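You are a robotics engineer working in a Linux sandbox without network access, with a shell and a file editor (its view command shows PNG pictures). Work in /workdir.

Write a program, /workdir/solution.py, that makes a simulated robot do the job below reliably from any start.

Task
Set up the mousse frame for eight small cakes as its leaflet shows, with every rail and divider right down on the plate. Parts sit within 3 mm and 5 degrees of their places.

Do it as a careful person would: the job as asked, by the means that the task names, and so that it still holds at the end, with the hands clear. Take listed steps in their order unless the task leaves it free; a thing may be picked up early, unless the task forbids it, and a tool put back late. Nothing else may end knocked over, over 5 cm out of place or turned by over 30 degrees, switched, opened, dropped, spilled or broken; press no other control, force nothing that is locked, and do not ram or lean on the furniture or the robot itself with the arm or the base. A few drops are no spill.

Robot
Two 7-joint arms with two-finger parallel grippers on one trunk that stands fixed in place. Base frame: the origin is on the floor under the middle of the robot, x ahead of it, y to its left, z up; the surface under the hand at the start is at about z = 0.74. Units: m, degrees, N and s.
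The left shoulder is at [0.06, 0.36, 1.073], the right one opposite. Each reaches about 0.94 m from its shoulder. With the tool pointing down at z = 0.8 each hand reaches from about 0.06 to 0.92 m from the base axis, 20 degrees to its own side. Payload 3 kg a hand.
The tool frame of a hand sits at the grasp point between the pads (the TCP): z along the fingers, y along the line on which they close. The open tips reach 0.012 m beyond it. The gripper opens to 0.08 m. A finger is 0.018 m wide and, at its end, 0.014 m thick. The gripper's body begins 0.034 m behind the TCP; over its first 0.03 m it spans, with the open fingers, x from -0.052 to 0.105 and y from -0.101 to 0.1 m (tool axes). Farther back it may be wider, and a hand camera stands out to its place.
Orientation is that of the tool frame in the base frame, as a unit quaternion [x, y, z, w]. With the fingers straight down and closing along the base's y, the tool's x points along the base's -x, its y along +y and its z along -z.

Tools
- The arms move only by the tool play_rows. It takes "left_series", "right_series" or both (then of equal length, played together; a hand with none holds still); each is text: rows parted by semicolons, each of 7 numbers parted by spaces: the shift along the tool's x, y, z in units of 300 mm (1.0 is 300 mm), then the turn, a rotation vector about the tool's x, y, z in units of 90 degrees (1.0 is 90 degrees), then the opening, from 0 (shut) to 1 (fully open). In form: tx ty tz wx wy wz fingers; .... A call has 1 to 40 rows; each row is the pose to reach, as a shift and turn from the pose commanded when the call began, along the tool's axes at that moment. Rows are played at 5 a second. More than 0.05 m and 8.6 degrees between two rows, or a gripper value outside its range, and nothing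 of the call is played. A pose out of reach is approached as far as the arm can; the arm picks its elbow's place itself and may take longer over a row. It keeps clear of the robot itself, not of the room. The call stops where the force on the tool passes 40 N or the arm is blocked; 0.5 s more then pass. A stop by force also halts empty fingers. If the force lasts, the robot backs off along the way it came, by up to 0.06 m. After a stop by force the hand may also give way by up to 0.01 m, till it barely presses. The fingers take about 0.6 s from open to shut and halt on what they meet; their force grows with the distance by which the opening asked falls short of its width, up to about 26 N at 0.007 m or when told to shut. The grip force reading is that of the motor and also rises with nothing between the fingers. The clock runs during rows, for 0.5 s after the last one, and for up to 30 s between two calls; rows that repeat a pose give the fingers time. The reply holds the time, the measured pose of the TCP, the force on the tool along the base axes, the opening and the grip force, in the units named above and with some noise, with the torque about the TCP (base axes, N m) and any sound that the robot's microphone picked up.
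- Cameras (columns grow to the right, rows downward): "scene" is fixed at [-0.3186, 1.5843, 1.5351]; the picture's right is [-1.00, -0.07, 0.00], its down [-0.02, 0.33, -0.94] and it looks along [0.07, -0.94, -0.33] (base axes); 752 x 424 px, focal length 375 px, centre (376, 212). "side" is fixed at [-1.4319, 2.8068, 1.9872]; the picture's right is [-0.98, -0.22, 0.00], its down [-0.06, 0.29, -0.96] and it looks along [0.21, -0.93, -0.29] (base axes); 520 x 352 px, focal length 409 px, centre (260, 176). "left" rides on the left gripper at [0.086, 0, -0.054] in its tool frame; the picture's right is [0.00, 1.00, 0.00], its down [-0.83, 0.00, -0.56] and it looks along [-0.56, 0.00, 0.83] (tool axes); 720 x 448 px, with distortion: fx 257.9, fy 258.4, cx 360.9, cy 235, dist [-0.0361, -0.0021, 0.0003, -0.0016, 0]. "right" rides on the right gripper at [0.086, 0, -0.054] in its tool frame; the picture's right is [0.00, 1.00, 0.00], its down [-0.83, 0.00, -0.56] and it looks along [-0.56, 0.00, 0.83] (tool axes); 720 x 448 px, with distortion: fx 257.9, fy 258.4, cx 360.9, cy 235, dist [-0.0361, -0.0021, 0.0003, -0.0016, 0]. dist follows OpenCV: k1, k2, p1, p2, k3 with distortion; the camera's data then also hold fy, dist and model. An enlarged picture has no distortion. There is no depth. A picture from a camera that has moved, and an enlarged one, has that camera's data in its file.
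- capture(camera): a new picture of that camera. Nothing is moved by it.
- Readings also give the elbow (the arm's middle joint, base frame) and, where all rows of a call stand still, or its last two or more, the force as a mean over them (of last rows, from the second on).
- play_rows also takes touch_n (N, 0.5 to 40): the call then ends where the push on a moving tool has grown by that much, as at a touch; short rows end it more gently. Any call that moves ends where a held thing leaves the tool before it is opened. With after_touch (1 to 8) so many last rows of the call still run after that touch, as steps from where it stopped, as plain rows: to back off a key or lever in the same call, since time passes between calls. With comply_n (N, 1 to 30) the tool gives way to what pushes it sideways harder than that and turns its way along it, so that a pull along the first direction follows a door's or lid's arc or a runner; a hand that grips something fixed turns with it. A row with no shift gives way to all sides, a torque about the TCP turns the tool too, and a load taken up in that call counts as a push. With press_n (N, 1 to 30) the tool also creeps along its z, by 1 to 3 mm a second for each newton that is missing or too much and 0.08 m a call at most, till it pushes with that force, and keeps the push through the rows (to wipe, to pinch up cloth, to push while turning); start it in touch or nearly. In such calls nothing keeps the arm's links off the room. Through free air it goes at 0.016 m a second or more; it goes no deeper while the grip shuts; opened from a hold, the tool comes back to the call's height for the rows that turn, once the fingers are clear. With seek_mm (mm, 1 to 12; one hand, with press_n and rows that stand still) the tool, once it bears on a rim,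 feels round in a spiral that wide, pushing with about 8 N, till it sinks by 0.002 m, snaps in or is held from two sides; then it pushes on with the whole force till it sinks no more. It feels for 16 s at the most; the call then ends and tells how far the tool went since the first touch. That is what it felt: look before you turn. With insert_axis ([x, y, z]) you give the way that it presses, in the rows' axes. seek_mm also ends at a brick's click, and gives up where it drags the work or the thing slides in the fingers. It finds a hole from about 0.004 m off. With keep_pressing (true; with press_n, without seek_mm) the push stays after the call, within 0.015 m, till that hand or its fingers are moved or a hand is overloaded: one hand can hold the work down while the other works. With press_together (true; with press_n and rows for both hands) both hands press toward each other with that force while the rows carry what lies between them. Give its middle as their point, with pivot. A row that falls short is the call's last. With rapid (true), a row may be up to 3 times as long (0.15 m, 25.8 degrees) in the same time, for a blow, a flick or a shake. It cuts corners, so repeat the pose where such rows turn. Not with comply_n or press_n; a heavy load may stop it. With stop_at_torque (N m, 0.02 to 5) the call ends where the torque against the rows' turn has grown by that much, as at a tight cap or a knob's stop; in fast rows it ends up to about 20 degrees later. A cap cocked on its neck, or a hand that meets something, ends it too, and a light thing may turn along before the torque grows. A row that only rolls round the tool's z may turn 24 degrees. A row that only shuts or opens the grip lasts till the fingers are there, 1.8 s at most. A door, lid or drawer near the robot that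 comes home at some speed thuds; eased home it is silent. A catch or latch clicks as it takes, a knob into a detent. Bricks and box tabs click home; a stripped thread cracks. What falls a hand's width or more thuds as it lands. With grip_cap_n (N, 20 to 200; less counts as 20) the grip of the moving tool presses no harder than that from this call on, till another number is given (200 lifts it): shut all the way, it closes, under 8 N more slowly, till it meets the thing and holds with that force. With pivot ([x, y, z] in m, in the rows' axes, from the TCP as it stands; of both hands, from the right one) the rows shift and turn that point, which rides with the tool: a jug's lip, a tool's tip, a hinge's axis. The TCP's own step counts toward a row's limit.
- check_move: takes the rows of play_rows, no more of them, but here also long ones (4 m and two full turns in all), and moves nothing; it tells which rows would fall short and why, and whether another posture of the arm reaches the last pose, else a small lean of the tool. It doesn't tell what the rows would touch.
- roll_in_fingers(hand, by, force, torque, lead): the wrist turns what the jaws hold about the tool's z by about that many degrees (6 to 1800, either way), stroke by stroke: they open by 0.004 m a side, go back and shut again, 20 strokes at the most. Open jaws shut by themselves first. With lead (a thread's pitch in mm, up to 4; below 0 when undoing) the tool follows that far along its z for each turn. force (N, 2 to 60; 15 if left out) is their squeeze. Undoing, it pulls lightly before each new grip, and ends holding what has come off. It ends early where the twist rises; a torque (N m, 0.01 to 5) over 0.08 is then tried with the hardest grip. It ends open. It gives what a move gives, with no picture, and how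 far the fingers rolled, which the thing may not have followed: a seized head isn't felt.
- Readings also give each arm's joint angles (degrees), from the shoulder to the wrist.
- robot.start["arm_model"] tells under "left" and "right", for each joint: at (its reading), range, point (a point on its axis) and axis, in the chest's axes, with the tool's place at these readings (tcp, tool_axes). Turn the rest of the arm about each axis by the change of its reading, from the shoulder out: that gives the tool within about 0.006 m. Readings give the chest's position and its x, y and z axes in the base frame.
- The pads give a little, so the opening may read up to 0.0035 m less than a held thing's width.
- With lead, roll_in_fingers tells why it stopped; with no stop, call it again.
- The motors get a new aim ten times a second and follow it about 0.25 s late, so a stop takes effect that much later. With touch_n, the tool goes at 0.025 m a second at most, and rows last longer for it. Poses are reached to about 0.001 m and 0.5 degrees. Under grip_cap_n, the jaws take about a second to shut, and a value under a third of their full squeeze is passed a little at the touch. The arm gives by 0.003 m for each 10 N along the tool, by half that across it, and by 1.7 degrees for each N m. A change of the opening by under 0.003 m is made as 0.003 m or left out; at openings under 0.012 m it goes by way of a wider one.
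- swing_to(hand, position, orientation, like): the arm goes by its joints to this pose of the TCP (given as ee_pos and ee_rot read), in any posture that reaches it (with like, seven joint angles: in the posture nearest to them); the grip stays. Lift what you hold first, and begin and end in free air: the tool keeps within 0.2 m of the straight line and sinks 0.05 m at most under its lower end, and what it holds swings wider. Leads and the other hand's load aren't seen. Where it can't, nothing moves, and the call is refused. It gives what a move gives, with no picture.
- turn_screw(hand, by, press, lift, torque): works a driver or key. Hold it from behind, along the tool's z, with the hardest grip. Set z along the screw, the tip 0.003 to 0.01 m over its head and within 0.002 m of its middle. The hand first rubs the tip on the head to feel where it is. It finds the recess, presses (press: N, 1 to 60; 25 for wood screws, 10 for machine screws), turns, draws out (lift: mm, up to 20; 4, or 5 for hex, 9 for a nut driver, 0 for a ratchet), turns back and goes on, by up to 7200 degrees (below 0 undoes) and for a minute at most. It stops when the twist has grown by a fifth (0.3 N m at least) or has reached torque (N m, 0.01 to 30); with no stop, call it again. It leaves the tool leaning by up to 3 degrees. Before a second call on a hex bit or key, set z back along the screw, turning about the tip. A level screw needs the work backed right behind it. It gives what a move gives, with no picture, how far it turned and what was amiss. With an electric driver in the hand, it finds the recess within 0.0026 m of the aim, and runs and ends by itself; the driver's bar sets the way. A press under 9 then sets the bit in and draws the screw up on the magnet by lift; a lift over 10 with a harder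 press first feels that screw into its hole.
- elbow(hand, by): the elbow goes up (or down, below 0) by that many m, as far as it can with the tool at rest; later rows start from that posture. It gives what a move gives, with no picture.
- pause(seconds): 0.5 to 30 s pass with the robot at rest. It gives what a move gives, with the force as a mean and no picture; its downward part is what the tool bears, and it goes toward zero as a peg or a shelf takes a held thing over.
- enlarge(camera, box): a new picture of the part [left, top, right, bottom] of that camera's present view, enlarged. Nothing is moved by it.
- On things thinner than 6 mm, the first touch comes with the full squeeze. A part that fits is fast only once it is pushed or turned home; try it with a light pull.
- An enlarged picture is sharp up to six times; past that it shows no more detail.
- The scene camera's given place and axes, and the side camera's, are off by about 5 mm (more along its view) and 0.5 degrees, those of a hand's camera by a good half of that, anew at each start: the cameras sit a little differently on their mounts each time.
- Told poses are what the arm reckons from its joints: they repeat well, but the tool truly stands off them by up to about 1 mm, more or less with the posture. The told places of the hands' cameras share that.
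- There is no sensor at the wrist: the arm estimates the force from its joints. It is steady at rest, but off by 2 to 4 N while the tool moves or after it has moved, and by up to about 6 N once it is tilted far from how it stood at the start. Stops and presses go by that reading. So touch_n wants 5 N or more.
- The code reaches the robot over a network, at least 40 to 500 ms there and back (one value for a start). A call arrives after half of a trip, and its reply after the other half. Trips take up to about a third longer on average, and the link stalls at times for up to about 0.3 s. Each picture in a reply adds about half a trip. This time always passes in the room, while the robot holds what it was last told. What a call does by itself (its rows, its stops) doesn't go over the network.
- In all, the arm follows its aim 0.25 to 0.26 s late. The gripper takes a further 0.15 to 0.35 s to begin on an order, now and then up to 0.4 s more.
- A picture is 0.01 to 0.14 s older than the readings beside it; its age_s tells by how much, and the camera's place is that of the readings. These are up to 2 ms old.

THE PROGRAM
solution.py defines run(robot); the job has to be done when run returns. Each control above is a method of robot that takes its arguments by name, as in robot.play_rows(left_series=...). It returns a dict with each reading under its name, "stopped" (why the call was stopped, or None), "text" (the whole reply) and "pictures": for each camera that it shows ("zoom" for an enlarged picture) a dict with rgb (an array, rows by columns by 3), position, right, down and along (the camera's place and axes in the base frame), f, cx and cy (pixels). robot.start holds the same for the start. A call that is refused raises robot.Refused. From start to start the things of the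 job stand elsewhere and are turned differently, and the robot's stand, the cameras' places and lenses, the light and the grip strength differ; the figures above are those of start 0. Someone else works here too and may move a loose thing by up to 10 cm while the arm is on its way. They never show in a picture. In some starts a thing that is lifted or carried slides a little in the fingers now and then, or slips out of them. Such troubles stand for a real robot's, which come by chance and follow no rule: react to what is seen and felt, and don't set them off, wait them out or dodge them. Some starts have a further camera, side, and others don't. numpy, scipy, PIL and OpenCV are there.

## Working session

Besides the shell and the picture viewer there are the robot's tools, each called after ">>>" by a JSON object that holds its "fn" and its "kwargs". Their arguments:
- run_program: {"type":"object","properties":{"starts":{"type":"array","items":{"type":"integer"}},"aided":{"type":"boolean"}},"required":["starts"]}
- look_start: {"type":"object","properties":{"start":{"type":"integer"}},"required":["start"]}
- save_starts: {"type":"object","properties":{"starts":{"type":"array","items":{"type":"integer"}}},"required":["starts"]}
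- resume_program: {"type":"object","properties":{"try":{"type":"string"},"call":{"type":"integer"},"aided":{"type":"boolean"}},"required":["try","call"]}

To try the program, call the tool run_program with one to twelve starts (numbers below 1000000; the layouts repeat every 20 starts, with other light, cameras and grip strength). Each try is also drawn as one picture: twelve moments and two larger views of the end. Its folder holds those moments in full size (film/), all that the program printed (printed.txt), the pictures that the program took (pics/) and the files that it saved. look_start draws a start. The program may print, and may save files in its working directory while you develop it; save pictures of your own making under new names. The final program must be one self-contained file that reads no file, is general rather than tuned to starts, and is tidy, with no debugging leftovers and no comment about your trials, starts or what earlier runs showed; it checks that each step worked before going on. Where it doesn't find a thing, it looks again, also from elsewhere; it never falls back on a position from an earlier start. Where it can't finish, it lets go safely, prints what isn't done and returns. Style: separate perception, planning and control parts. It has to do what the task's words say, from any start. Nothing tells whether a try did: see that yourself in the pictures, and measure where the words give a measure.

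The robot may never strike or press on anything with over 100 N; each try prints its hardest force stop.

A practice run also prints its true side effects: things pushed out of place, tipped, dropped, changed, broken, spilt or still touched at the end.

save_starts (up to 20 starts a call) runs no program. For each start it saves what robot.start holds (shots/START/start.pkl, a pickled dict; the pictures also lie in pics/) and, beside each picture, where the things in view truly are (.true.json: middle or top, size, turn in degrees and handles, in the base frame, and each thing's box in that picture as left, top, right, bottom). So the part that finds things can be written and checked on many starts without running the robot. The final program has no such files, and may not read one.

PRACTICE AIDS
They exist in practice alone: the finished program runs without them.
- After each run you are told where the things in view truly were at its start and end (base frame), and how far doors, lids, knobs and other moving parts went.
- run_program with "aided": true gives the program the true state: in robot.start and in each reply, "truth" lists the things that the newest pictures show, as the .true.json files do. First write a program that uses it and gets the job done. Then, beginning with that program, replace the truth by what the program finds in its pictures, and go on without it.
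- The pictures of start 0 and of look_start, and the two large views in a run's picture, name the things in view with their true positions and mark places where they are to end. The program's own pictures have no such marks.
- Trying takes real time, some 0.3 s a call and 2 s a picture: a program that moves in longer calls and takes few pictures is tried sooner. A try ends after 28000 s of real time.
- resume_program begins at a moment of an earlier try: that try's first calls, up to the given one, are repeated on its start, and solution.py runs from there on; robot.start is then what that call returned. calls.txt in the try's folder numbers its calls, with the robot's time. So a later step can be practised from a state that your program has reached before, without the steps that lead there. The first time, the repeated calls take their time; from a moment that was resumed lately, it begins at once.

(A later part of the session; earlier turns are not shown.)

>>> {"fn": "run_program", "kwargs": {"starts": [21,22,25,26,27,28], "aided": true}}

```text
start 21: the program ran to its end; ended at 865 s after 511 calls; force stops 2, the hardest at 40 N; side effects: none; picture: runs/013_start21/film.png
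truly, at the start (base frame, m): mousse frame plate middle [0.435, 0.083, 0.754], turned 5.0 degrees; long silver rail middle [0.368, 0.322, 0.766], turned 25.0 degrees; long silver rail middle [0.383, 0.29, 0.766], turned 25.0 degrees; long silver rail middle [0.399, 0.257, 0.766], turned 25.0 degrees; teal divider middle [0.508, -0.074, 0.766], turned 36.0 degrees; teal divider middle [0.53, -0.103, 0.766], turned 36.0 degrees; teal divider middle [0.551, -0.132, 0.766], turned 36.0 degrees; teal divider middle [0.572, -0.161, 0.766], turned 36.0 degrees; teal divider middle [0.594, -0.19, 0.766], turned 36.0 degrees; short drying rack middle [0.551, -0.132, 0.749], turned -54.0 degrees; frame leaflet middle [0.793, 0.077, 0.873], turned -95.0 degrees; long drying rack middle [0.383, 0.29, 0.749], turned -65.0 degrees; blue bridge bar middle [0.475, -0.43, 0.744], turned -90.0 degrees; red knob middle [0.54, -0.45, 0.754], turned 90.0 degrees; strainer disc middle [0.36, -0.45, 0.752], turned -90.0 degrees
truly, at the end (base frame, m): mousse frame plate middle [0.435, 0.083, 0.754], turned 5.0 degrees; long silver rail middle [0.431, 0.135, 0.769], turned 5.0 degrees; long silver rail middle [0.439, 0.031, 0.769], turned 5.0 degrees; long silver rail middle [0.435, 0.083, 0.769], turned 5.0 degrees; teal divider middle [0.435, 0.083, 0.769], turned 95.0 degrees; teal divider middle [0.387, 0.079, 0.769], turned -86.0 degrees; teal divider middle [0.482, 0.087, 0.769], turned 95.0 degrees; teal divider middle [0.339, 0.075, 0.769], turned -85.0 degrees; teal divider middle [0.531, 0.091, 0.769], turned 95.0 degrees; blue bridge bar middle [0.475, -0.43, 0.744], turned -90.0 degrees; red knob middle [0.54, -0.45, 0.754], turned 90.0 degrees; strainer disc middle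 [0.36, -0.45, 0.752], turned -90.0 degrees; long drying rack middle [0.383, 0.29, 0.749], turned -65.0 degrees; glaze depositor middle [0.405, -0.64, 0.842], turned -90.0 degrees; short drying rack middle [0.552, -0.134, 0.749], turned -53.0 degrees
The frame is set up.

start 22: the program ran to its end; ended at 800 s after 400 calls; force stops 0; side effects: none; picture: runs/013_start22/film.png
truly, at the start (base frame, m): mousse frame plate middle [0.465, 0.078, 0.754], turned -27.0 degrees; long silver rail middle [0.525, 0.373, 0.766], turned -21.0 degrees; long silver rail middle [0.512, 0.34, 0.766], turned -21.0 degrees; long silver rail middle [0.5, 0.306, 0.766], turned -21.0 degrees; teal divider middle [0.411, -0.097, 0.766], turned 1.0 degrees; teal divider middle [0.412, -0.133, 0.766], turned 1.0 degrees; teal divider middle [0.413, -0.169, 0.766], turned 1.0 degrees; teal divider middle [0.414, -0.205, 0.766], turned 1.0 degrees; teal divider middle [0.415, -0.241, 0.766], turned 1.0 degrees; long drying rack middle [0.512, 0.34, 0.749], turned -111.0 degrees; frame leaflet middle [0.776, -0.016, 0.873], turned -83.0 degrees; short drying rack middle [0.413, -0.169, 0.749], turned -89.0 degrees; red knob middle [0.54, -0.5, 0.754], turned 90.0 degrees; blue bridge bar middle [0.475, -0.48, 0.744], turned -90.0 degrees
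truly, at the end (base frame, m): mousse frame plate middle [0.465, 0.078, 0.754], turned -27.0 degrees; long silver rail middle [0.488, 0.124, 0.769], turned -27.0 degrees; long silver rail middle [0.441, 0.031, 0.769], turned -27.0 degrees; long silver rail middle [0.465, 0.077, 0.769], turned -27.0 degrees; teal divider middle [0.465, 0.078, 0.769], turned 63.0 degrees; teal divider middle [0.422, 0.099, 0.769], turned 63.0 degrees; teal divider middle [0.508, 0.056, 0.769], turned 63.0 degrees; teal divider middle [0.379, 0.121, 0.769], turned 63.0 degrees; teal divider middle [0.55, 0.034, 0.769], turned 63.0 degrees; long drying rack middle [0.513, 0.341, 0.749], turned -111.0 degrees; blue bridge bar middle [0.475, -0.48, 0.744], turned -90.0 degrees; red knob middle [0.54, -0.5, 0.754], turned 90.0 degrees; strainer disc middle [0.36, -0.5, 0.752], turned -90.0 degrees; glaze depositor middle [0.405, -0.69, 0.842], turned -90.0 degrees; short drying rack middle [0.414, -0.168, 0.749], turned -89.0 degrees
The frame is set up.

start 25: the program ran to its end; ended at 630 s after 410 calls; force stops 0; side effects: none; picture: runs/013_start25/film.png
truly, at the start (base frame, m): mousse frame plate middle [0.536, 0.062, 0.754], turned 93.0 degrees; long silver rail middle [0.416, 0.353, 0.766], turned 17.0 degrees; long silver rail middle [0.427, 0.319, 0.766], turned 17.0 degrees; long silver rail middle [0.437, 0.284, 0.766], turned 17.0 degrees; teal divider middle [0.337, -0.122, 0.766], turned 26.0 degrees; teal divider middle [0.352, -0.154, 0.766], turned 26.0 degrees; teal divider middle [0.368, -0.187, 0.766], turned 26.0 degrees; teal divider middle [0.384, -0.219, 0.766], turned 26.0 degrees; teal divider middle [0.4, -0.252, 0.766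], turned 26.0 degrees; short drying rack middle [0.368, -0.187, 0.749], turned -64.0 degrees; blue bridge bar middle [0.475, -0.48, 0.744], turned -90.0 degrees; red knob middle [0.54, -0.5, 0.754], turned 90.0 degrees; frame leaflet middle [0.758, -0.068, 0.873], turned -83.0 degrees; strainer disc middle [0.36, -0.5, 0.752], turned -90.0 degrees; long drying rack middle [0.427, 0.319, 0.749], turned -73.0 degrees
truly, at the end (base frame, m): mousse frame plate middle [0.536, 0.062, 0.754], turned 93.0 degrees; long silver rail middle [0.415, 0.356, 0.766], turned 16.0 degrees; long silver rail middle [0.436, 0.287, 0.766], turned 16.0 degrees; long silver rail middle [0.535, 0.062, 0.769], turned -87.0 degrees; teal divider middle [0.337, -0.122, 0.766], turned 26.0 degrees; teal divider middle [0.352, -0.154, 0.766], turned 26.0 degrees; teal divider middle [0.368, -0.187, 0.766], turned 26.0 degrees; teal divider middle [0.384, -0.219, 0.766], turned 26.0 degrees; teal divider middle [0.4, -0.252, 0.766], turned 26.0 degrees; long drying rack middle [0.425, 0.322, 0.749], turned -74.0 degrees; blue bridge bar middle [0.475, -0.48, 0.744], turned -90.0 degrees; red knob middle [0.54, -0.5, 0.754], turned 90.0 degrees; strainer disc middle [0.36, -0.5, 0.752], turned -90.0 degrees; short drying rack middle [0.368, -0.187, 0.749], turned -64.0 degrees; glaze depositor middle [0.405, -0.69, 0.842], turned -90.0 degrees
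Not done, because the outer rail couldn't be set. Still to be set: outer rail, outer rail, middle divider, inner divider, inner divider, outer divider, outer divider.

start 26: the program ran to its end; ended at 757 s after 440 calls; force stops 0; side effects: none; picture: runs/013_start26/film.png
truly, at the start (base frame, m): mousse frame plate middle [0.436, 0.165, 0.754], turned -27.0 degrees; long silver rail middle [0.413, 0.44, 0.766], turned -29.0 degrees; long silver rail middle [0.395, 0.409, 0.766], turned -29.0 degrees; long silver rail middle [0.377, 0.377, 0.766], turned -29.0 degrees; teal divider middle [0.415, -0.061, 0.766], turned -35.0 degrees; teal divider middle [0.394, -0.09, 0.766], turned -35.0 degrees; teal divider middle [0.374, -0.12, 0.766], turned -35.0 degrees; teal divider middle [0.353, -0.15, 0.766], turned -35.0 degrees; teal divider middle [0.333, -0.179, 0.766], turned -35.0 degrees; long drying rack middle [0.395, 0.409, 0.749], turned -119.0 degrees; frame leaflet middle [0.764, 0.185, 0.873], turned -104.0 degrees; short drying rack middle [0.374, -0.12, 0.749], turned -125.0 degrees; red knob middle [0.54, -0.4, 0.754], turned 90.0 degrees; blue bridge bar middle [0.475, -0.38, 0.744], turned -90.0 degrees
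truly, at the end (base frame, m): mousse frame plate middle [0.436, 0.165, 0.754], turned -27.0 degrees; long silver rail middle [0.459, 0.211, 0.769], turned -27.0 degrees; long silver rail middle [0.412, 0.118, 0.769], turned -27.0 degrees; long silver rail middle [0.436, 0.164, 0.769], turned -27.0 degrees; teal divider middle [0.436, 0.165, 0.769], turned 63.0 degrees; teal divider middle [0.393, 0.187, 0.769], turned 63.0 degrees; teal divider middle [0.479, 0.143, 0.769], turned 63.0 degrees; teal divider middle [0.35, 0.208, 0.769], turned 63.0 degrees; teal divider middle [0.521, 0.121, 0.769], turned 63.0 degrees; red knob middle [0.54, -0.4, 0.754], turned 90.0 degrees; blue bridge bar middle [0.475, -0.38, 0.744], turned -90.0 degrees; long drying rack middle [0.395, 0.409, 0.749], turned -119.0 degrees; glaze depositor middle [0.405, -0.59, 0.842], turned -90.0 degrees; strainer disc middle [0.36, -0.4, 0.752], turned -90.0 degrees; short drying rack middle [0.374, -0.12, 0.749], turned -125.0 degrees; piston rod middle [0.475, -0.77, 0.838], turned -90.0 degrees
The frame is set up.

start 27: the program ran to its end; ended at 1172 s after 463 calls; force stops 0; side effects: none; picture: runs/013_start27/film.png
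truly, at the start (base frame, m): mousse frame plate middle [0.504, 0.056, 0.754], turned -24.0 degrees; long silver rail middle [0.607, 0.314, 0.766], turned 6.0 degrees; long silver rail middle [0.61, 0.279, 0.766], turned 6.0 degrees; long silver rail middle [0.614, 0.243, 0.766], turned 6.0 degrees; teal divider middle [0.498, -0.159, 0.766], turned 1.0 degrees; teal divider middle [0.498, -0.195, 0.766], turned 1.0 degrees; teal divider middle [0.499, -0.231, 0.766], turned 1.0 degrees; teal divider middle [0.499, -0.267, 0.766], turned 1.0 degrees; teal divider middle [0.5, -0.303, 0.766], turned 1.0 degrees; short drying rack middle [0.499, -0.231, 0.749], turned -89.0 degrees; red knob middle [0.64, -0.5, 0.754], turned 90.0 degrees; blue bridge bar middle [0.575, -0.48, 0.744], turned -90.0 degrees; long drying rack middle [0.61, 0.279, 0.749], turned -84.0 degrees; strainer disc middle [0.46, -0.5, 0.752], turned -90.0 degrees; frame leaflet middle [0.801, -0.02, 0.873], turned -82.0 degrees; glaze depositor middle [0.505, -0.69, 0.842], turned -90.0 degrees
truly, at the end (base frame, m): mousse frame plate middle [0.504, 0.056, 0.754], turned -24.0 degrees; long silver rail middle [0.483, 0.009, 0.769], turned -24.0 degrees; long silver rail middle [0.504, 0.057, 0.769], turned -24.0 degrees; long silver rail middle [0.619, 0.209, 0.751], turned 6.0 degrees; teal divider middle [0.498, -0.159, 0.766], turned 1.0 degrees; teal divider middle [0.498, -0.195, 0.766], turned 1.0 degrees; teal divider middle [0.499, -0.231, 0.766], turned 1.0 degrees; teal divider middle [0.499, -0.267, 0.766], turned 1.0 degrees; teal divider middle [0.5, -0.303, 0.766], turned 1.0 degrees; strainer disc middle [0.46, -0.5, 0.752], turned -90.0 degrees; blue bridge bar middle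 [0.575, -0.48, 0.744], turned -90.0 degrees; short drying rack middle [0.499, -0.231, 0.749], turned -89.0 degrees; red knob middle [0.64, -0.5, 0.754], turned 90.0 degrees; long drying rack middle [0.611, 0.278, 0.749], turned -84.0 degrees; glaze depositor middle [0.505, -0.69, 0.842], turned -90.0 degrees
Not done, because the outer rail couldn't be set. Still to be set: outer rail, middle divider, inner divider, inner divider, outer divider, outer divider.

start 28: the program ran to its end; ended at 598 s after 403 calls; force stops 0; side effects: none; picture: runs/013_start28/film.png
truly, at the start (base frame, m): mousse frame plate middle [0.457, 0.145, 0.754], turned 18.0 degrees; long silver rail middle [0.446, 0.423, 0.766], turned -20.0 degrees; long silver rail middle [0.434, 0.389, 0.766], turned -20.0 degrees; long silver rail middle [0.422, 0.355, 0.766], turned -20.0 degrees; teal divider middle [0.527, -0.068, 0.766], turned 31.0 degrees; teal divider middle [0.546, -0.099, 0.766], turned 31.0 degrees; teal divider middle [0.564, -0.13, 0.766], turned 31.0 degrees; teal divider middle [0.583, -0.161, 0.766], turned 31.0 degrees; teal divider middle [0.601, -0.192, 0.766], turned 31.0 degrees; short drying rack middle [0.564, -0.13, 0.749], turned -59.0 degrees; frame leaflet middle [0.734, 0.199, 0.873], turned -87.0 degrees; red knob middle [0.54, -0.45, 0.754], turned 90.0 degrees; blue bridge bar middle [0.475, -0.43, 0.744], turned -90.0 degrees; long drying rack middle [0.434, 0.389, 0.749], turned -110.0 degrees; strainer disc middle [0.36, -0.45, 0.752], turned -90.0 degrees
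truly, at the end (base frame, m): mousse frame plate middle [0.457, 0.145, 0.754], turned 18.0 degrees; long silver rail middle [0.44, 0.194, 0.769], turned 18.0 degrees; long silver rail middle [0.473, 0.096, 0.769], turned 18.0 degrees; long silver rail middle [0.457, 0.145, 0.769], turned 19.0 degrees; teal divider middle [0.456, 0.145, 0.769], turned 109.0 degrees; teal divider middle [0.411, 0.13, 0.769], turned -72.0 degrees; teal divider middle [0.564, -0.13, 0.766], turned 31.0 degrees; teal divider middle [0.583, -0.161, 0.766], turned 31.0 degrees; teal divider middle [0.601, -0.191, 0.766], turned 31.0 degrees; long drying rack middle [0.434, 0.389, 0.749], turned -110.0 degrees; blue bridge bar middle [0.475, -0.43, 0.744], turned -90.0 degrees; red knob middle [0.54, -0.45, 0.754], turned 90.0 degrees; strainer disc middle [0.36, -0.45, 0.752], turned -90.0 degrees; glaze depositor middle [0.405, -0.64, 0.842], turned -90.0 degrees; frame leaflet middle [0.734, 0.199, 0.873], turned -87.0 degrees; short drying rack middle [0.564, -0.13, 0.749], turned -59.0 degrees
Not done, because the inner divider couldn't be set. Still to be set: inner divider, outer divider, outer divider.
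```

```bash
cd /workdir; ls; ls dev dev/src; wc -l dev/src/*.py; cat dev/nn.sh; cat dev/inject.py
```

```text
dev
pics
runs
shots
solution.py
start0
dev:
a.png
b.png
base.py
build.sh
c.png
cal.pkl
cal0.npy
cmd.py
ed.py
geo.py
hook.py
inject.py
inject_drop.py
logs.py
m0.png
m1.py
m12.png
m16.png
m2.py
m3.py
m4.png
m8.png
mkcal.py
mont.py
nn.sh
notes.sh
old
posture.py
rec.py
sheet.py
sol.py
src
stops.py
t1.py
t2.py
t3.py
t4.py
t5.py
tb.py

dev/src:
1_geometry.py
2_models.py
3_perception.py
4_scene.py
5_planning.py
6_control.py
7_lookout.py
8_job.py
  122 dev/src/1_geometry.py
  168 dev/src/2_models.py
  402 dev/src/3_perception.py
  156 dev/src/4_scene.py
  278 dev/src/5_planning.py
  295 dev/src/6_control.py
  133 dev/src/7_lookout.py
  186 dev/src/8_job.py
 1740 total
#!/bin/sh
# notes without the routine lines
for d in "$@"; do echo "== $d"; grep -v -E "^cal|^leafl|held True .* \[-?[01]\.. -?[01]\.. [0-3]\.. -?[01]\.. -?[01]\.. |set True .* h -?0\.|force on the tool changed by as much|^[0-9]+ (middle|outer|inner)" /workdir/runs/$d/notes.txt | cut -c1-150 | awk '{k=$0; sub(/^ *[0-9]+ /,"",k); c[k]++; if (c[k]<=2) print}' | head -${N:-30}; done


# ---- induced drops, development only
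_rng=None; _dropped=collections.Counter()
_carry=Hands.carry
def carry(s,part,place):
    global _rng
    if _rng is None: _rng=np.random.default_rng(int(abs(REC.start['left_ee_pos'][0]*1e4+REC.start['pictures']['left']['rgb'].mean()*1000)))
    arm=part.holder
    if _dropped[part]<1 and norm(place[:2,3]-s.scene.plate.pose[:2,3])<0.11:
        _dropped[part]+=1
        lift=shift(z=s.scene.table+FRAME_TOP+CARRY_GAP+20*MM-place[2,3])
        tool=min([lift@place@turn(z=h)@inv(part.local) for h in (0,np.pi)],key=lambda t:strain(t,arm.sign))
        if not arm.shortfall(tool):
            other=s.other(arm)
            if norm(other.pose[:2,3]-tool[:2,3])<0.25: s.park(other)
            poses=sweep(arm.aim,[tool],arm.sign,0.03); k=int(_rng.uniform(0.15,1.0)*len(poses))
            if k: s.check_grip(arm,arm.play(poses[:k]))
            arm.opening=0.012
            rest=(poses[k:]+[poses[-1]]*3)[:3]
            arm.play(rest); arm.set_fingers(0.014); arm.move(shift(z=0.03)@arm.aim); arm.set_fingers(0)
            note('  %d INDUCED DROP %d/%d'%(REC.n,k,len(poses)))
            s.check_grip(arm)
    return _carry(s,part,place)
Hands.carry=carry
```

```bash
cd /workdir; cat dev/src/8_job.py
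```

```text
# ----------------------------------------------------------------------------
# The job
# ----------------------------------------------------------------------------

STEPS_PER_SEAT = 24


class Job:
    """Fills the seats one by one, always taking the step that the scene calls for."""

    def __init__(self, robot):
        self.scene = Scene()
        self.hands = Hands(robot, self.scene)
        self.lookout = Lookout(self.hands, self.scene)
        self.filled = {}
        self.pressed = set()

    def pose_of(self, seat):
        return self.scene.plate.pose @ seat.local

    def open_seats(self):
        return [seat for seat in seats_in_order(self.scene) if seat not in self.filled]

    def pick_up(self, part):
        """Tries the possible grips on a part. Tells whether one was in reach."""
        hands, obstacles = self.hands, self.scene.boxes(but=[part])
        for planner in (face_grips, edge_grips):
            grips = list(itertools.islice(planner(part, obstacles), 12))
            options = [(rank / 4 + 2 * order + awkwardness(grip, part, arm.sign), arm, grip)
                       for order, arm in enumerate(hands.arms_for(part))
                       for rank, grip in enumerate(grips)]
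            for _, arm, grip in sorted(options, key=lambda option: option[0])[:10]:
                on_part = inv(part.pose) @ grip.pose
                if hands.travel(arm, grip.pose @ shift(z=-0.05), max(grip.opening, SLIT)):
                    self.lookout.confirm(arm, part)
                    if not arm.shortfall(grip.pose):
                        hands.close_on(arm, part, grip._replace(pose=part.pose @ on_part))
                        self.pressed.discard(part)
                        return True
        return False

    def hand_over(self, part):
        """Passes a part that isn't held upright to the other hand, which takes its top edge."""
        hands, giver = self.hands, part.holder
        taker = hands.other(giver)
        hands.park(taker)
        if not any(hands.travel(giver, pose, room=0.04)
                   for pose in handover_poses(part, self.scene.table)):
            return False
        if not hands.travel(taker, taking_grip(part, taker.sign).pose @ shift(z=-0.1), OPEN):
            return False
        if not self.scene.update_held(part, [self.lookout.look(arm) for arm in (taker, giver)]):
            hands.move(giver, giver.aim)
            return False
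        grip = taking_grip(part, taker.sign)
        if taker.shortfall(grip.pose @ shift(z=-0.04), grip.pose):
            return False
        hands.take_over(taker, part, grip)
        return True

    def insert(self, part, seat):
        """Sets a held part into a seat, aiming a little to either side if it catches."""
        hands, arm = self.hands, part.holder
        asides = [0, 0.8 * MM, -0.8 * MM]
        for _ in range(6):
            if not asides or not hands.carry(part, self.pose_of(seat)):
                break
            if not self.scene.update_held(part, self.lookout.views_of_seat(arm, seat)):
                hands.move(arm, arm.aim)
            elif is_over(part, self.pose_of(seat)):
                place = self.pose_of(seat) @ shift(x=asides.pop(0))
                if hands.let_down(part, place, ENTRY[part.kind]):
                    self.make_sure(arm, part, seat)
                    return True
        return False

    def make_sure(self, arm, part, seat):
        """Checks that a part is right down in its seat, and presses it if it isn't."""
        for presses_left in (2, 1, 0):
            views = self.lookout.views_of_seat(arm, seat)
            if not self.scene.update_set(part, views, self.pose_of(seat)):
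                break
            if is_seated(part, self.pose_of(seat)):
                part.put(self.scene.plate, part.pose)
                self.filled[seat] = part
                return
            if not (presses_left and seating(part, self.pose_of(seat))[1]):
                break
            self.pressed.add(part)
            arm = self.hands.press(part, self.pose_of(seat))
        part.lose()
        raise Setback(f"the {seat.name} isn't down in its place")

    def set_down(self, part, seat):
        """Takes a held part on to its seat; failing that, puts it down to be gripped anew."""
        if not is_held_upright(part):
            done = self.hand_over(part)
        else:
            done = part.kind is seat.kind and self.insert(part, seat) or self.hands.put_back(part)
        if not (done or self.hands.put_on_table(part)):
            raise Setback(f"there is no place to put the {part.kind.name}")

    def recover(self, part, seat):
        """Deals with a loose part. Tells whether anything could be done."""
        self.lookout.find_again(part)
        in_its_slots = part.kind is seat.kind and seating(part, self.pose_of(seat))[1]
        if in_its_slots and part not in self.pressed:
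            self.pressed.add(part)
            self.make_sure(self.hands.press(part, self.pose_of(seat)), part, seat)
            return True
        return self.pick_up(part) or self.hands.drag(part)

    def advance(self, seat):
        scene, held = self.scene, self.hands.held_part()
        if held is not None:
            self.set_down(held, seat)
        elif not any(self.recover(part, seat) for part in scene.held_by(None)):
            if any(is_in_the_way(part, seat.kind, self.pose_of(seat))
                   for part in scene.held_by(None)):
                raise Setback("a part that can't be moved lies in the way")
            racked = sorted(scene.held_by(scene.racks[seat.kind]),
                            key=lambda part: norm(part.pose[:3, 3] - scene.plate.pose[:3, 3]))
            if not any(self.pick_up(part) for part in racked):
                raise Setback(f"no {seat.kind.name} can be gripped")

    def fill(self, seat):
        for _ in range(STEPS_PER_SEAT):
            try:
                self.advance(seat)
            except Setback as setback:
                print(f"{seat.name}: {setback}")
            if seat in self.filled:
                return
        raise Unfinished(f"the {seat.name} couldn't be set")

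    def inspect(self):
        """Looks the whole frame over. Gives the seats whose parts aren't seen right down."""
        scene = self.scene
        arm = self.hands.left if scene.plate.pose[1, 3] > 0.05 else self.hands.right
        views = self.lookout.views_round(arm, scene.plate.pose[:3, 3] + Z * 0.02, 0.22)
        if not scene.update_plate(views):
            self.lookout.seek(arm, scene.plate)
            return list(self.filled)
        return [seat for seat, part in self.filled.items()
                if not (scene.update_set(part, views, self.pose_of(seat))
                        and is_seated(part, self.pose_of(seat)))]

    def work(self):
        self.lookout.survey()
        for _ in range(3):
            while self.open_seats():
                self.fill(self.open_seats()[0])
            doubtful = self.inspect()
            if not doubtful:
                return
            for seat in doubtful:
                self.hands.press(self.filled[seat], self.pose_of(seat))
        for seat in doubtful:
            del self.filled[seat]
        raise Unfinished("not every part is seen right down on the plate")

    def leave(self):
        """Puts down whatever is held and takes both hands clear of the work."""
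        hands = self.hands
        for _ in range(3):
            try:
                part = hands.held_part()
                if part is not None and not (is_held_upright(part) and hands.put_back(part)):
                    hands.put_on_table(part)
                hands.park(hands.left)
                hands.park(hands.right)
                return
            except Setback as setback:
                print(f"leaving: {setback}")


def run(robot):
    job = Job(robot)
    try:
        job.work()
        print("The frame is set up.")
    except (Unfinished, Setback, robot.Refused) as reason:
        missing = ", ".join(seat.name for seat in SEATS if seat not in job.filled)
        print(f"Not done, because {reason}. Still to be set: {missing}.")
    finally:
        job.leave()
```

```bash
cd /workdir; cat dev/src/5_planning.py
```

```text
# ----------------------------------------------------------------------------
# Planning
# ----------------------------------------------------------------------------

OPEN = 80 * MM
SLIT = 16 * MM
TIP = 12 * MM
GRIP_DEPTH = 18 * MM
CARRY_GAP = 25 * MM
HANDS_APART = 58 * MM
DOWN = turn(y=np.pi)
ENTRY = {RAIL: 20 * MM, DIVIDER: 40 * MM}

Grip = collections.namedtuple("Grip", "pose opening by_faces")


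class Seat:
    """The place of a part on the plate; step counts the leaflet's steps."""

    def __init__(self, step, name, kind, offset):
        self.step, self.name, self.kind = step, name, kind
        self.local = turn(z=0 if kind is RAIL else np.pi / 2) @ shift(0, offset * MM, 29 * MM)


SEATS = [Seat(step, name, kind, offset) for step, (name, kind, offsets) in enumerate([
    ("middle rail", RAIL, [0]), ("outer rail", RAIL, [-52, 52]), ("middle divider", DIVIDER, [0]),
    ("inner divider", DIVIDER, [-48, 48]), ("outer divider", DIVIDER, [-96, 96])])
    for offset in offsets]


def seats_in_order(scene):
    """The leaflet's steps; of a pair, the seat farther from the rack comes first."""
    def distance(seat):
        return norm((scene.plate.pose @ seat.local - scene.racks[seat.kind].pose)[:3, 3])

    return sorted(SEATS, key=lambda seat: (seat.step, -distance(seat)))


def seating(part, seat_pose):
    """How high a part's higher end is over its seat, and whether it is in its slots."""
    off = inv(seat_pose) @ same_way(part.pose, seat_pose)
    ends = carried(off, np.outer([-1, 1], X) * part.kind.half)
    in_slots = (off[2, 2] > 0.96 and abs(off[0, 3]) < 4 * MM and off[2, 3] < ENTRY[part.kind] - 4 * MM
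                and np.abs(ends[:, 1]).max() < 3.5 * MM)
    return ends[:, 2].max(), in_slots


def is_seated(part, seat_pose):
    height, in_slots = seating(part, seat_pose)
    return in_slots and height < 1.8 * MM and alike(part.pose, seat_pose, 2.6 * MM, 4.6 * DEG)


def is_over(part, place):
    return alike(part.pose, shift(z=part.pose[2, 3] - place[2, 3]) @ place, 8 * MM, 4 * DEG)


def is_held_upright(part):
    return part.local[2, 2] < -0.5


def is_in_the_way(part, kind, place):
    way_down = [shift(z=height) @ place for height in (0, 0.03, 0.06)]
    return clearance(along_path(way_down, kind.shape.boxes), part.boxes) < 2 * MM


def heading_of(tool, sign):
    """Where a hand's camera faces, counted within the wrist's range on that side."""
    upright = tool @ DOWN
    heading = np.arctan2(upright[1, 0] - upright[0, 1], upright[0, 0] + upright[1, 1])
    middle = -60 * DEG * sign
    return middle + wrapped(heading - middle)


def strain(tool, sign):
    """How far a pose is from the wrist's easiest heading."""
    return abs(heading_of(tool, sign) + 25 * DEG * sign)


def sweep(start, corners, sign, step, angle=8 * DEG):
    """Poses along straight legs, turning the way round that the wrist allows."""
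    poses = []
    for a, b in zip([start, *corners], corners):
        headings = np.array([heading_of(a, sign), heading_of(b, sign)])
        tilt_a, tilt_b = turn(z=-headings[0]) @ a, turn(z=-headings[1]) @ b
        tilting = step_of(inv(tilt_a) @ tilt_b)[3:]
        way = b[:3, 3] - a[:3, 3]
        count = int(max(norm(way) / step, (np.ptp(headings) + norm(tilting)) / angle)) + 1
        for share in np.arange(1, count + 1) / count:
            pose = turn(z=headings @ [1 - share, share]) @ tilt_a @ turn(*tilting * share)
            pose[:3, 3] = a[:3, 3] + way * share
            poses.append(pose)
    return poses


def raised(pose, height):
    return shift(z=max(0.0, height - pose[2, 3])) @ pose


def along_path(poses, boxes):
    return (np.array(poses)[:, None] @ boxes).reshape(-1, 4, 4)


def plan_route(start, goal, sign, boxes, obstacles):
    """The corners of the lowest way to the goal that keeps clear, or None."""
    needed = min(15 * MM, clearance(along_path([start, goal], boxes), obstacles) - 2 * MM)
    for height in (0, 0.87, 0.92, 0.98, 1.06, 1.14):
        corners = [raised(start, height), raised(goal, height), goal]
        if clearance(along_path(sweep(start, corners, sign, 0.015), boxes), obstacles) >= needed:
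            return corners
    return None


def viewpoint(camera, target, heading, elevation, distance):
    """The tool pose that shows a point in the part of the picture free of the fingers."""
    sight = turn(z=heading * DEG) @ turn(y=elevation * DEG)
    camera_lean = np.arctan2(-camera.mount[0, 2], camera.mount[2, 2])
    tool = sight @ turn(y=camera_lean - 98 * DEG) @ DOWN
    tool[:3, 3] = target - distance * sight[:3, 0] - tool[:3, :3] @ camera.mount[:3, 3]
    return tool


def watch_points(camera, sign, seat_pose, plate_pose):
    """Poses from which an idle hand sees the face of a part over its seat."""
    target = plate_pose[:3, 3] + Z * 0.06

    def slant(heading):
        return abs(np.sin(-sign * heading * DEG - yaw_of(seat_pose)))

    headings = sorted(range(30, 106, 15), key=lambda h: abs(h - 75) / 150 - min(slant(h), 0.8))
    return [viewpoint(camera, target, -sign * heading, 33, distance)
            for distance in (0.42, 0.48) for heading in headings[:4]]


def grip_is_clear(grip, part, obstacles, margin):
    approach = [grip.pose @ shift(z=-back * MM) for back in (0, 15, 30, 50)]
    hand = along_path(approach, hand_boxes(grip.opening))
    return clearance(hand, obstacles) >= margin and clearance(hand, part.boxes) >= MM


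def face_grips(part, obstacles):
    """Ways to take a standing or leaning part by its faces, the best first."""
    pose = part.pose if part.pose[2, 2] > 0 else part.pose @ turn(x=np.pi)
    lean = np.arctan2(pose[2, 1], pose[2, 2])
    if abs(lean) > 58 * DEG:
        return
    offsets = sorted(np.arange(-8, 9) * part.kind.half / 10, key=abs)
    tilts = sorted({np.clip(lean, -limit * DEG, limit * DEG) for limit in (0, 12, 24, 34)},
                   key=lambda tilt: abs(tilt - lean))
    tilts = [tilt for tilt in tilts if abs(tilt - lean) < 32 * DEG] if abs(lean) > 5 * DEG else [0]
    for offset, depth, tilt in itertools.product(offsets, (GRIP_DEPTH, 11 * MM, 4 * MM), tilts):
        straddled = depth + TIP
        spare = straddled * abs(np.tan(tilt - lean))
        middle = pose @ shift(offset, 0, 20 * MM - straddled / 2) @ turn(x=tilt - lean)
        for opening, half_turn in itertools.product((SLIT, 12 * MM), (0, np.pi)):
            tool = middle @ turn(z=half_turn) @ DOWN @ shift(z=straddled / 2 - TIP)
            grip = Grip(tool, opening + spare, True)
            if grip_is_clear(grip, part, obstacles, 1.5 * MM):
                yield grip


def edge_grips(part, obstacles):
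    """Ways to pinch a lying part across its width, leaving room for the other hand."""
    pose = part.pose @ turn(x=-np.sign(part.pose[2, 1]) * np.pi / 2)
    lean = np.arctan2(pose[2, 1], pose[2, 2])
    if abs(lean) > 50 * DEG:
        return
    offsets = [side * offset * MM for offset in (58, 68, 36, 24, 80, 13, 0, 108)
               for side in (-1, 1) if offset * MM < part.kind.half - 8 * MM]
    for offset, ease, half_turn in itertools.product(offsets, (0, 0.3, 0.6), (0, np.pi)):
        if abs(ease * lean) > 16 * DEG or (ease and abs(lean) < 8 * DEG):
            continue
        low_edge = 20 * MM * abs(np.sin(ease * lean))
        for bite, opening in itertools.product((9, 6, 4, 2.5), (50, 45)):
            tool = pose @ shift(x=offset) @ turn(x=-ease * lean) @ turn(z=half_turn) @ DOWN
            grip = Grip(tool @ shift(z=(bite - 2) * MM + low_edge - TIP), opening * MM, False)
            if grip_is_clear(grip, part, obstacles, 0.3 * MM):
                yield grip
                break


def awkwardness(grip, part, sign):
    """Counts a strained wrist, and a pinch from which the hand-over would be hard."""
    backwards = not grip.by_faces and (grip.pose[:3, 1] @ part.pose[:3, 2]) * sign > 0
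    return strain(grip.pose, sign) ** 2 + 6 * backwards


def centred_in_fingers(local, by_faces):
    """A part's pose in the tool frame once the closing pads have squared it up."""
    squeezed = local[:3, 1 if by_faces else 2]
    axis = np.cross(squeezed, Y * np.sign(squeezed[1]))
    squared = turn(*unit(axis) * np.arcsin(norm(axis))) @ local
    squared[1, 3] = 0
    return squared


def handover_poses(part, table):
    """Poses for the hand that holds a part, which turn its top edge to the other hand."""
    sign = part.holder.sign
    lean = np.pi / 2 if part.local[2, 2] > 0.5 else np.pi / 4
    tools = [shift(x, y, table + 0.2) @ turn(x=lean * sign) @ turn(z=half_turn) @ inv(part.local)
             for x in (0.45, 0.38, 0.52) for y in (0, 0.08, -0.08) for half_turn in (0, np.pi)]
    return sorted((tool for tool in tools if tool[1, 2] * sign < 0),
                  key=lambda tool: round(strain(tool, sign)))


def taking_grip(part, sign):
    """The grip on a part that the other hand holds, as near its middle as there is room."""
    held_at = inv(part.local)[0, 3]
    offset = np.copysign(max(0.0, HANDS_APART - abs(held_at)), -held_at)
    pose = part.pose @ shift(offset, 0, 20 * MM - GRIP_DEPTH)
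    tools = [pose @ turn(z=half_turn) @ DOWN for half_turn in (0, np.pi)]
    return Grip(min(tools, key=lambda tool: strain(tool, sign)), 26 * MM, True)


def pressing_poses(part, seat_pose):
    """Poses that put one shut fingertip on a seated part, towards the end that is now higher."""
    high_end = np.copysign(72 if part.kind is RAIL else 30, same_way(part.pose, seat_pose)[2, 0])
    spot = seat_pose @ shift(high_end * MM, 0, 20 * MM + TIP)
    return [spot @ turn(z=half_turn) @ DOWN @ shift(y=6 * MM) for half_turn in (0, np.pi)]


def drags(part, scene):
    """Ways to slide a part to where it can be gripped: the fingertips' pose, and the shift."""
    obstacles, fingers = scene.boxes(but=[part]), hand_boxes(0)
    lifted = shift(z=2.5 * MM) @ part.boxes
    needed = min(0.0, clearance(lifted, obstacles)) - 0.5 * MM
    ridge = 20 * MM * np.sign(part.pose[2, 2]) * (abs(part.pose[2, 2]) > 0.7)
    touches = [levelled(part.pose @ shift(share * part.kind.half, 0, ridge)) @ turn(z=angle * DEG)
               @ DOWN for share in (0, -0.3, 0.3, -0.6, 0.6) for angle in (90, -90, 0, 180)]
    touches = [shift(z=rise_to_clear(tool @ fingers, part.boxes, 0)) @ tool for tool in touches]
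    for distance, angle in itertools.product((0.03, 0.055, 0.08), (90, -90, 45, -45, 135, -135, 0, 180)):
        way = turn(z=yaw_of(part.pose) + angle * DEG)[:3, 0] * distance
        path = np.array([shift(*way * share) for share in np.linspace(0, 1, 9)])
        if clearance(along_path(path, lifted), obstacles) < needed:
            continue
        moved = Thing(part.shape, path[-1] @ part.pose, kind=part.kind)
        flat = shift(z=scene.table + 2 * MM - moved.pose[2, 3]) @ levelled(moved.pose) @ turn(x=np.pi / 2)
        if clearance(flat @ part.shape.boxes, obstacles[1:]) > 0:
            moved.put(None, flat)
        if any(itertools.chain(edge_grips(moved, obstacles), face_grips(moved, obstacles))):
            yield from ((touch, way) for touch in touches
                        if clearance(along_path(path @ touch, fingers), obstacles) > 1.5 * MM)


def rise_to_clear(boxes, obstacles, margin):
    """How far some boxes have to rise to keep a margin from the obstacles."""
    for height in np.arange(0, 60, 0.5) * MM:
        if clearance(shift(z=height) @ boxes, obstacles, 5 * MM) > margin:
            break
    return height


def release_height(tool, obstacles):
    """How far over a pose the fingers have to stay to open without touching anything."""
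    fingers = np.concatenate([hand_boxes(4 * MM), hand_boxes(SLIT + 4 * MM)])
    return rise_to_clear(tool @ fingers, obstacles, 1.5 * MM)


def free_slots(scene, part):
    rack = scene.racks[part.kind]
    others = scene.boxes(but=[part, rack])[1:]
    return [rack.pose @ slot for slot in part.kind.in_rack
            if clearance(rack.pose @ slot @ part.shape.boxes, others) > 20 * MM]


def table_places(scene, part):
    """Poses of the hand, fingers down, in which its part touches a free spot near the plate."""
    others = scene.boxes(but=[part])[1:]
    boxes = np.concatenate([hand_boxes(part.holder.gap + 20 * MM), part.local @ part.shape.boxes])
    height = scene.table - lowest(DOWN @ boxes)
    spots = sorted(itertools.product(np.arange(0.3, 0.67, 0.04), np.arange(-0.24, 0.37, 0.04)),
                   key=lambda spot: norm(spot - scene.plate.pose[:2, 3]))
    for (x, y), yaw in itertools.product(spots, (0, 30, -30, 90, -90)):
        tool = shift(x, y, height) @ turn(z=yaw * DEG) @ DOWN
        if clearance(tool @ boxes, others) > 30 * MM:
            yield tool
```

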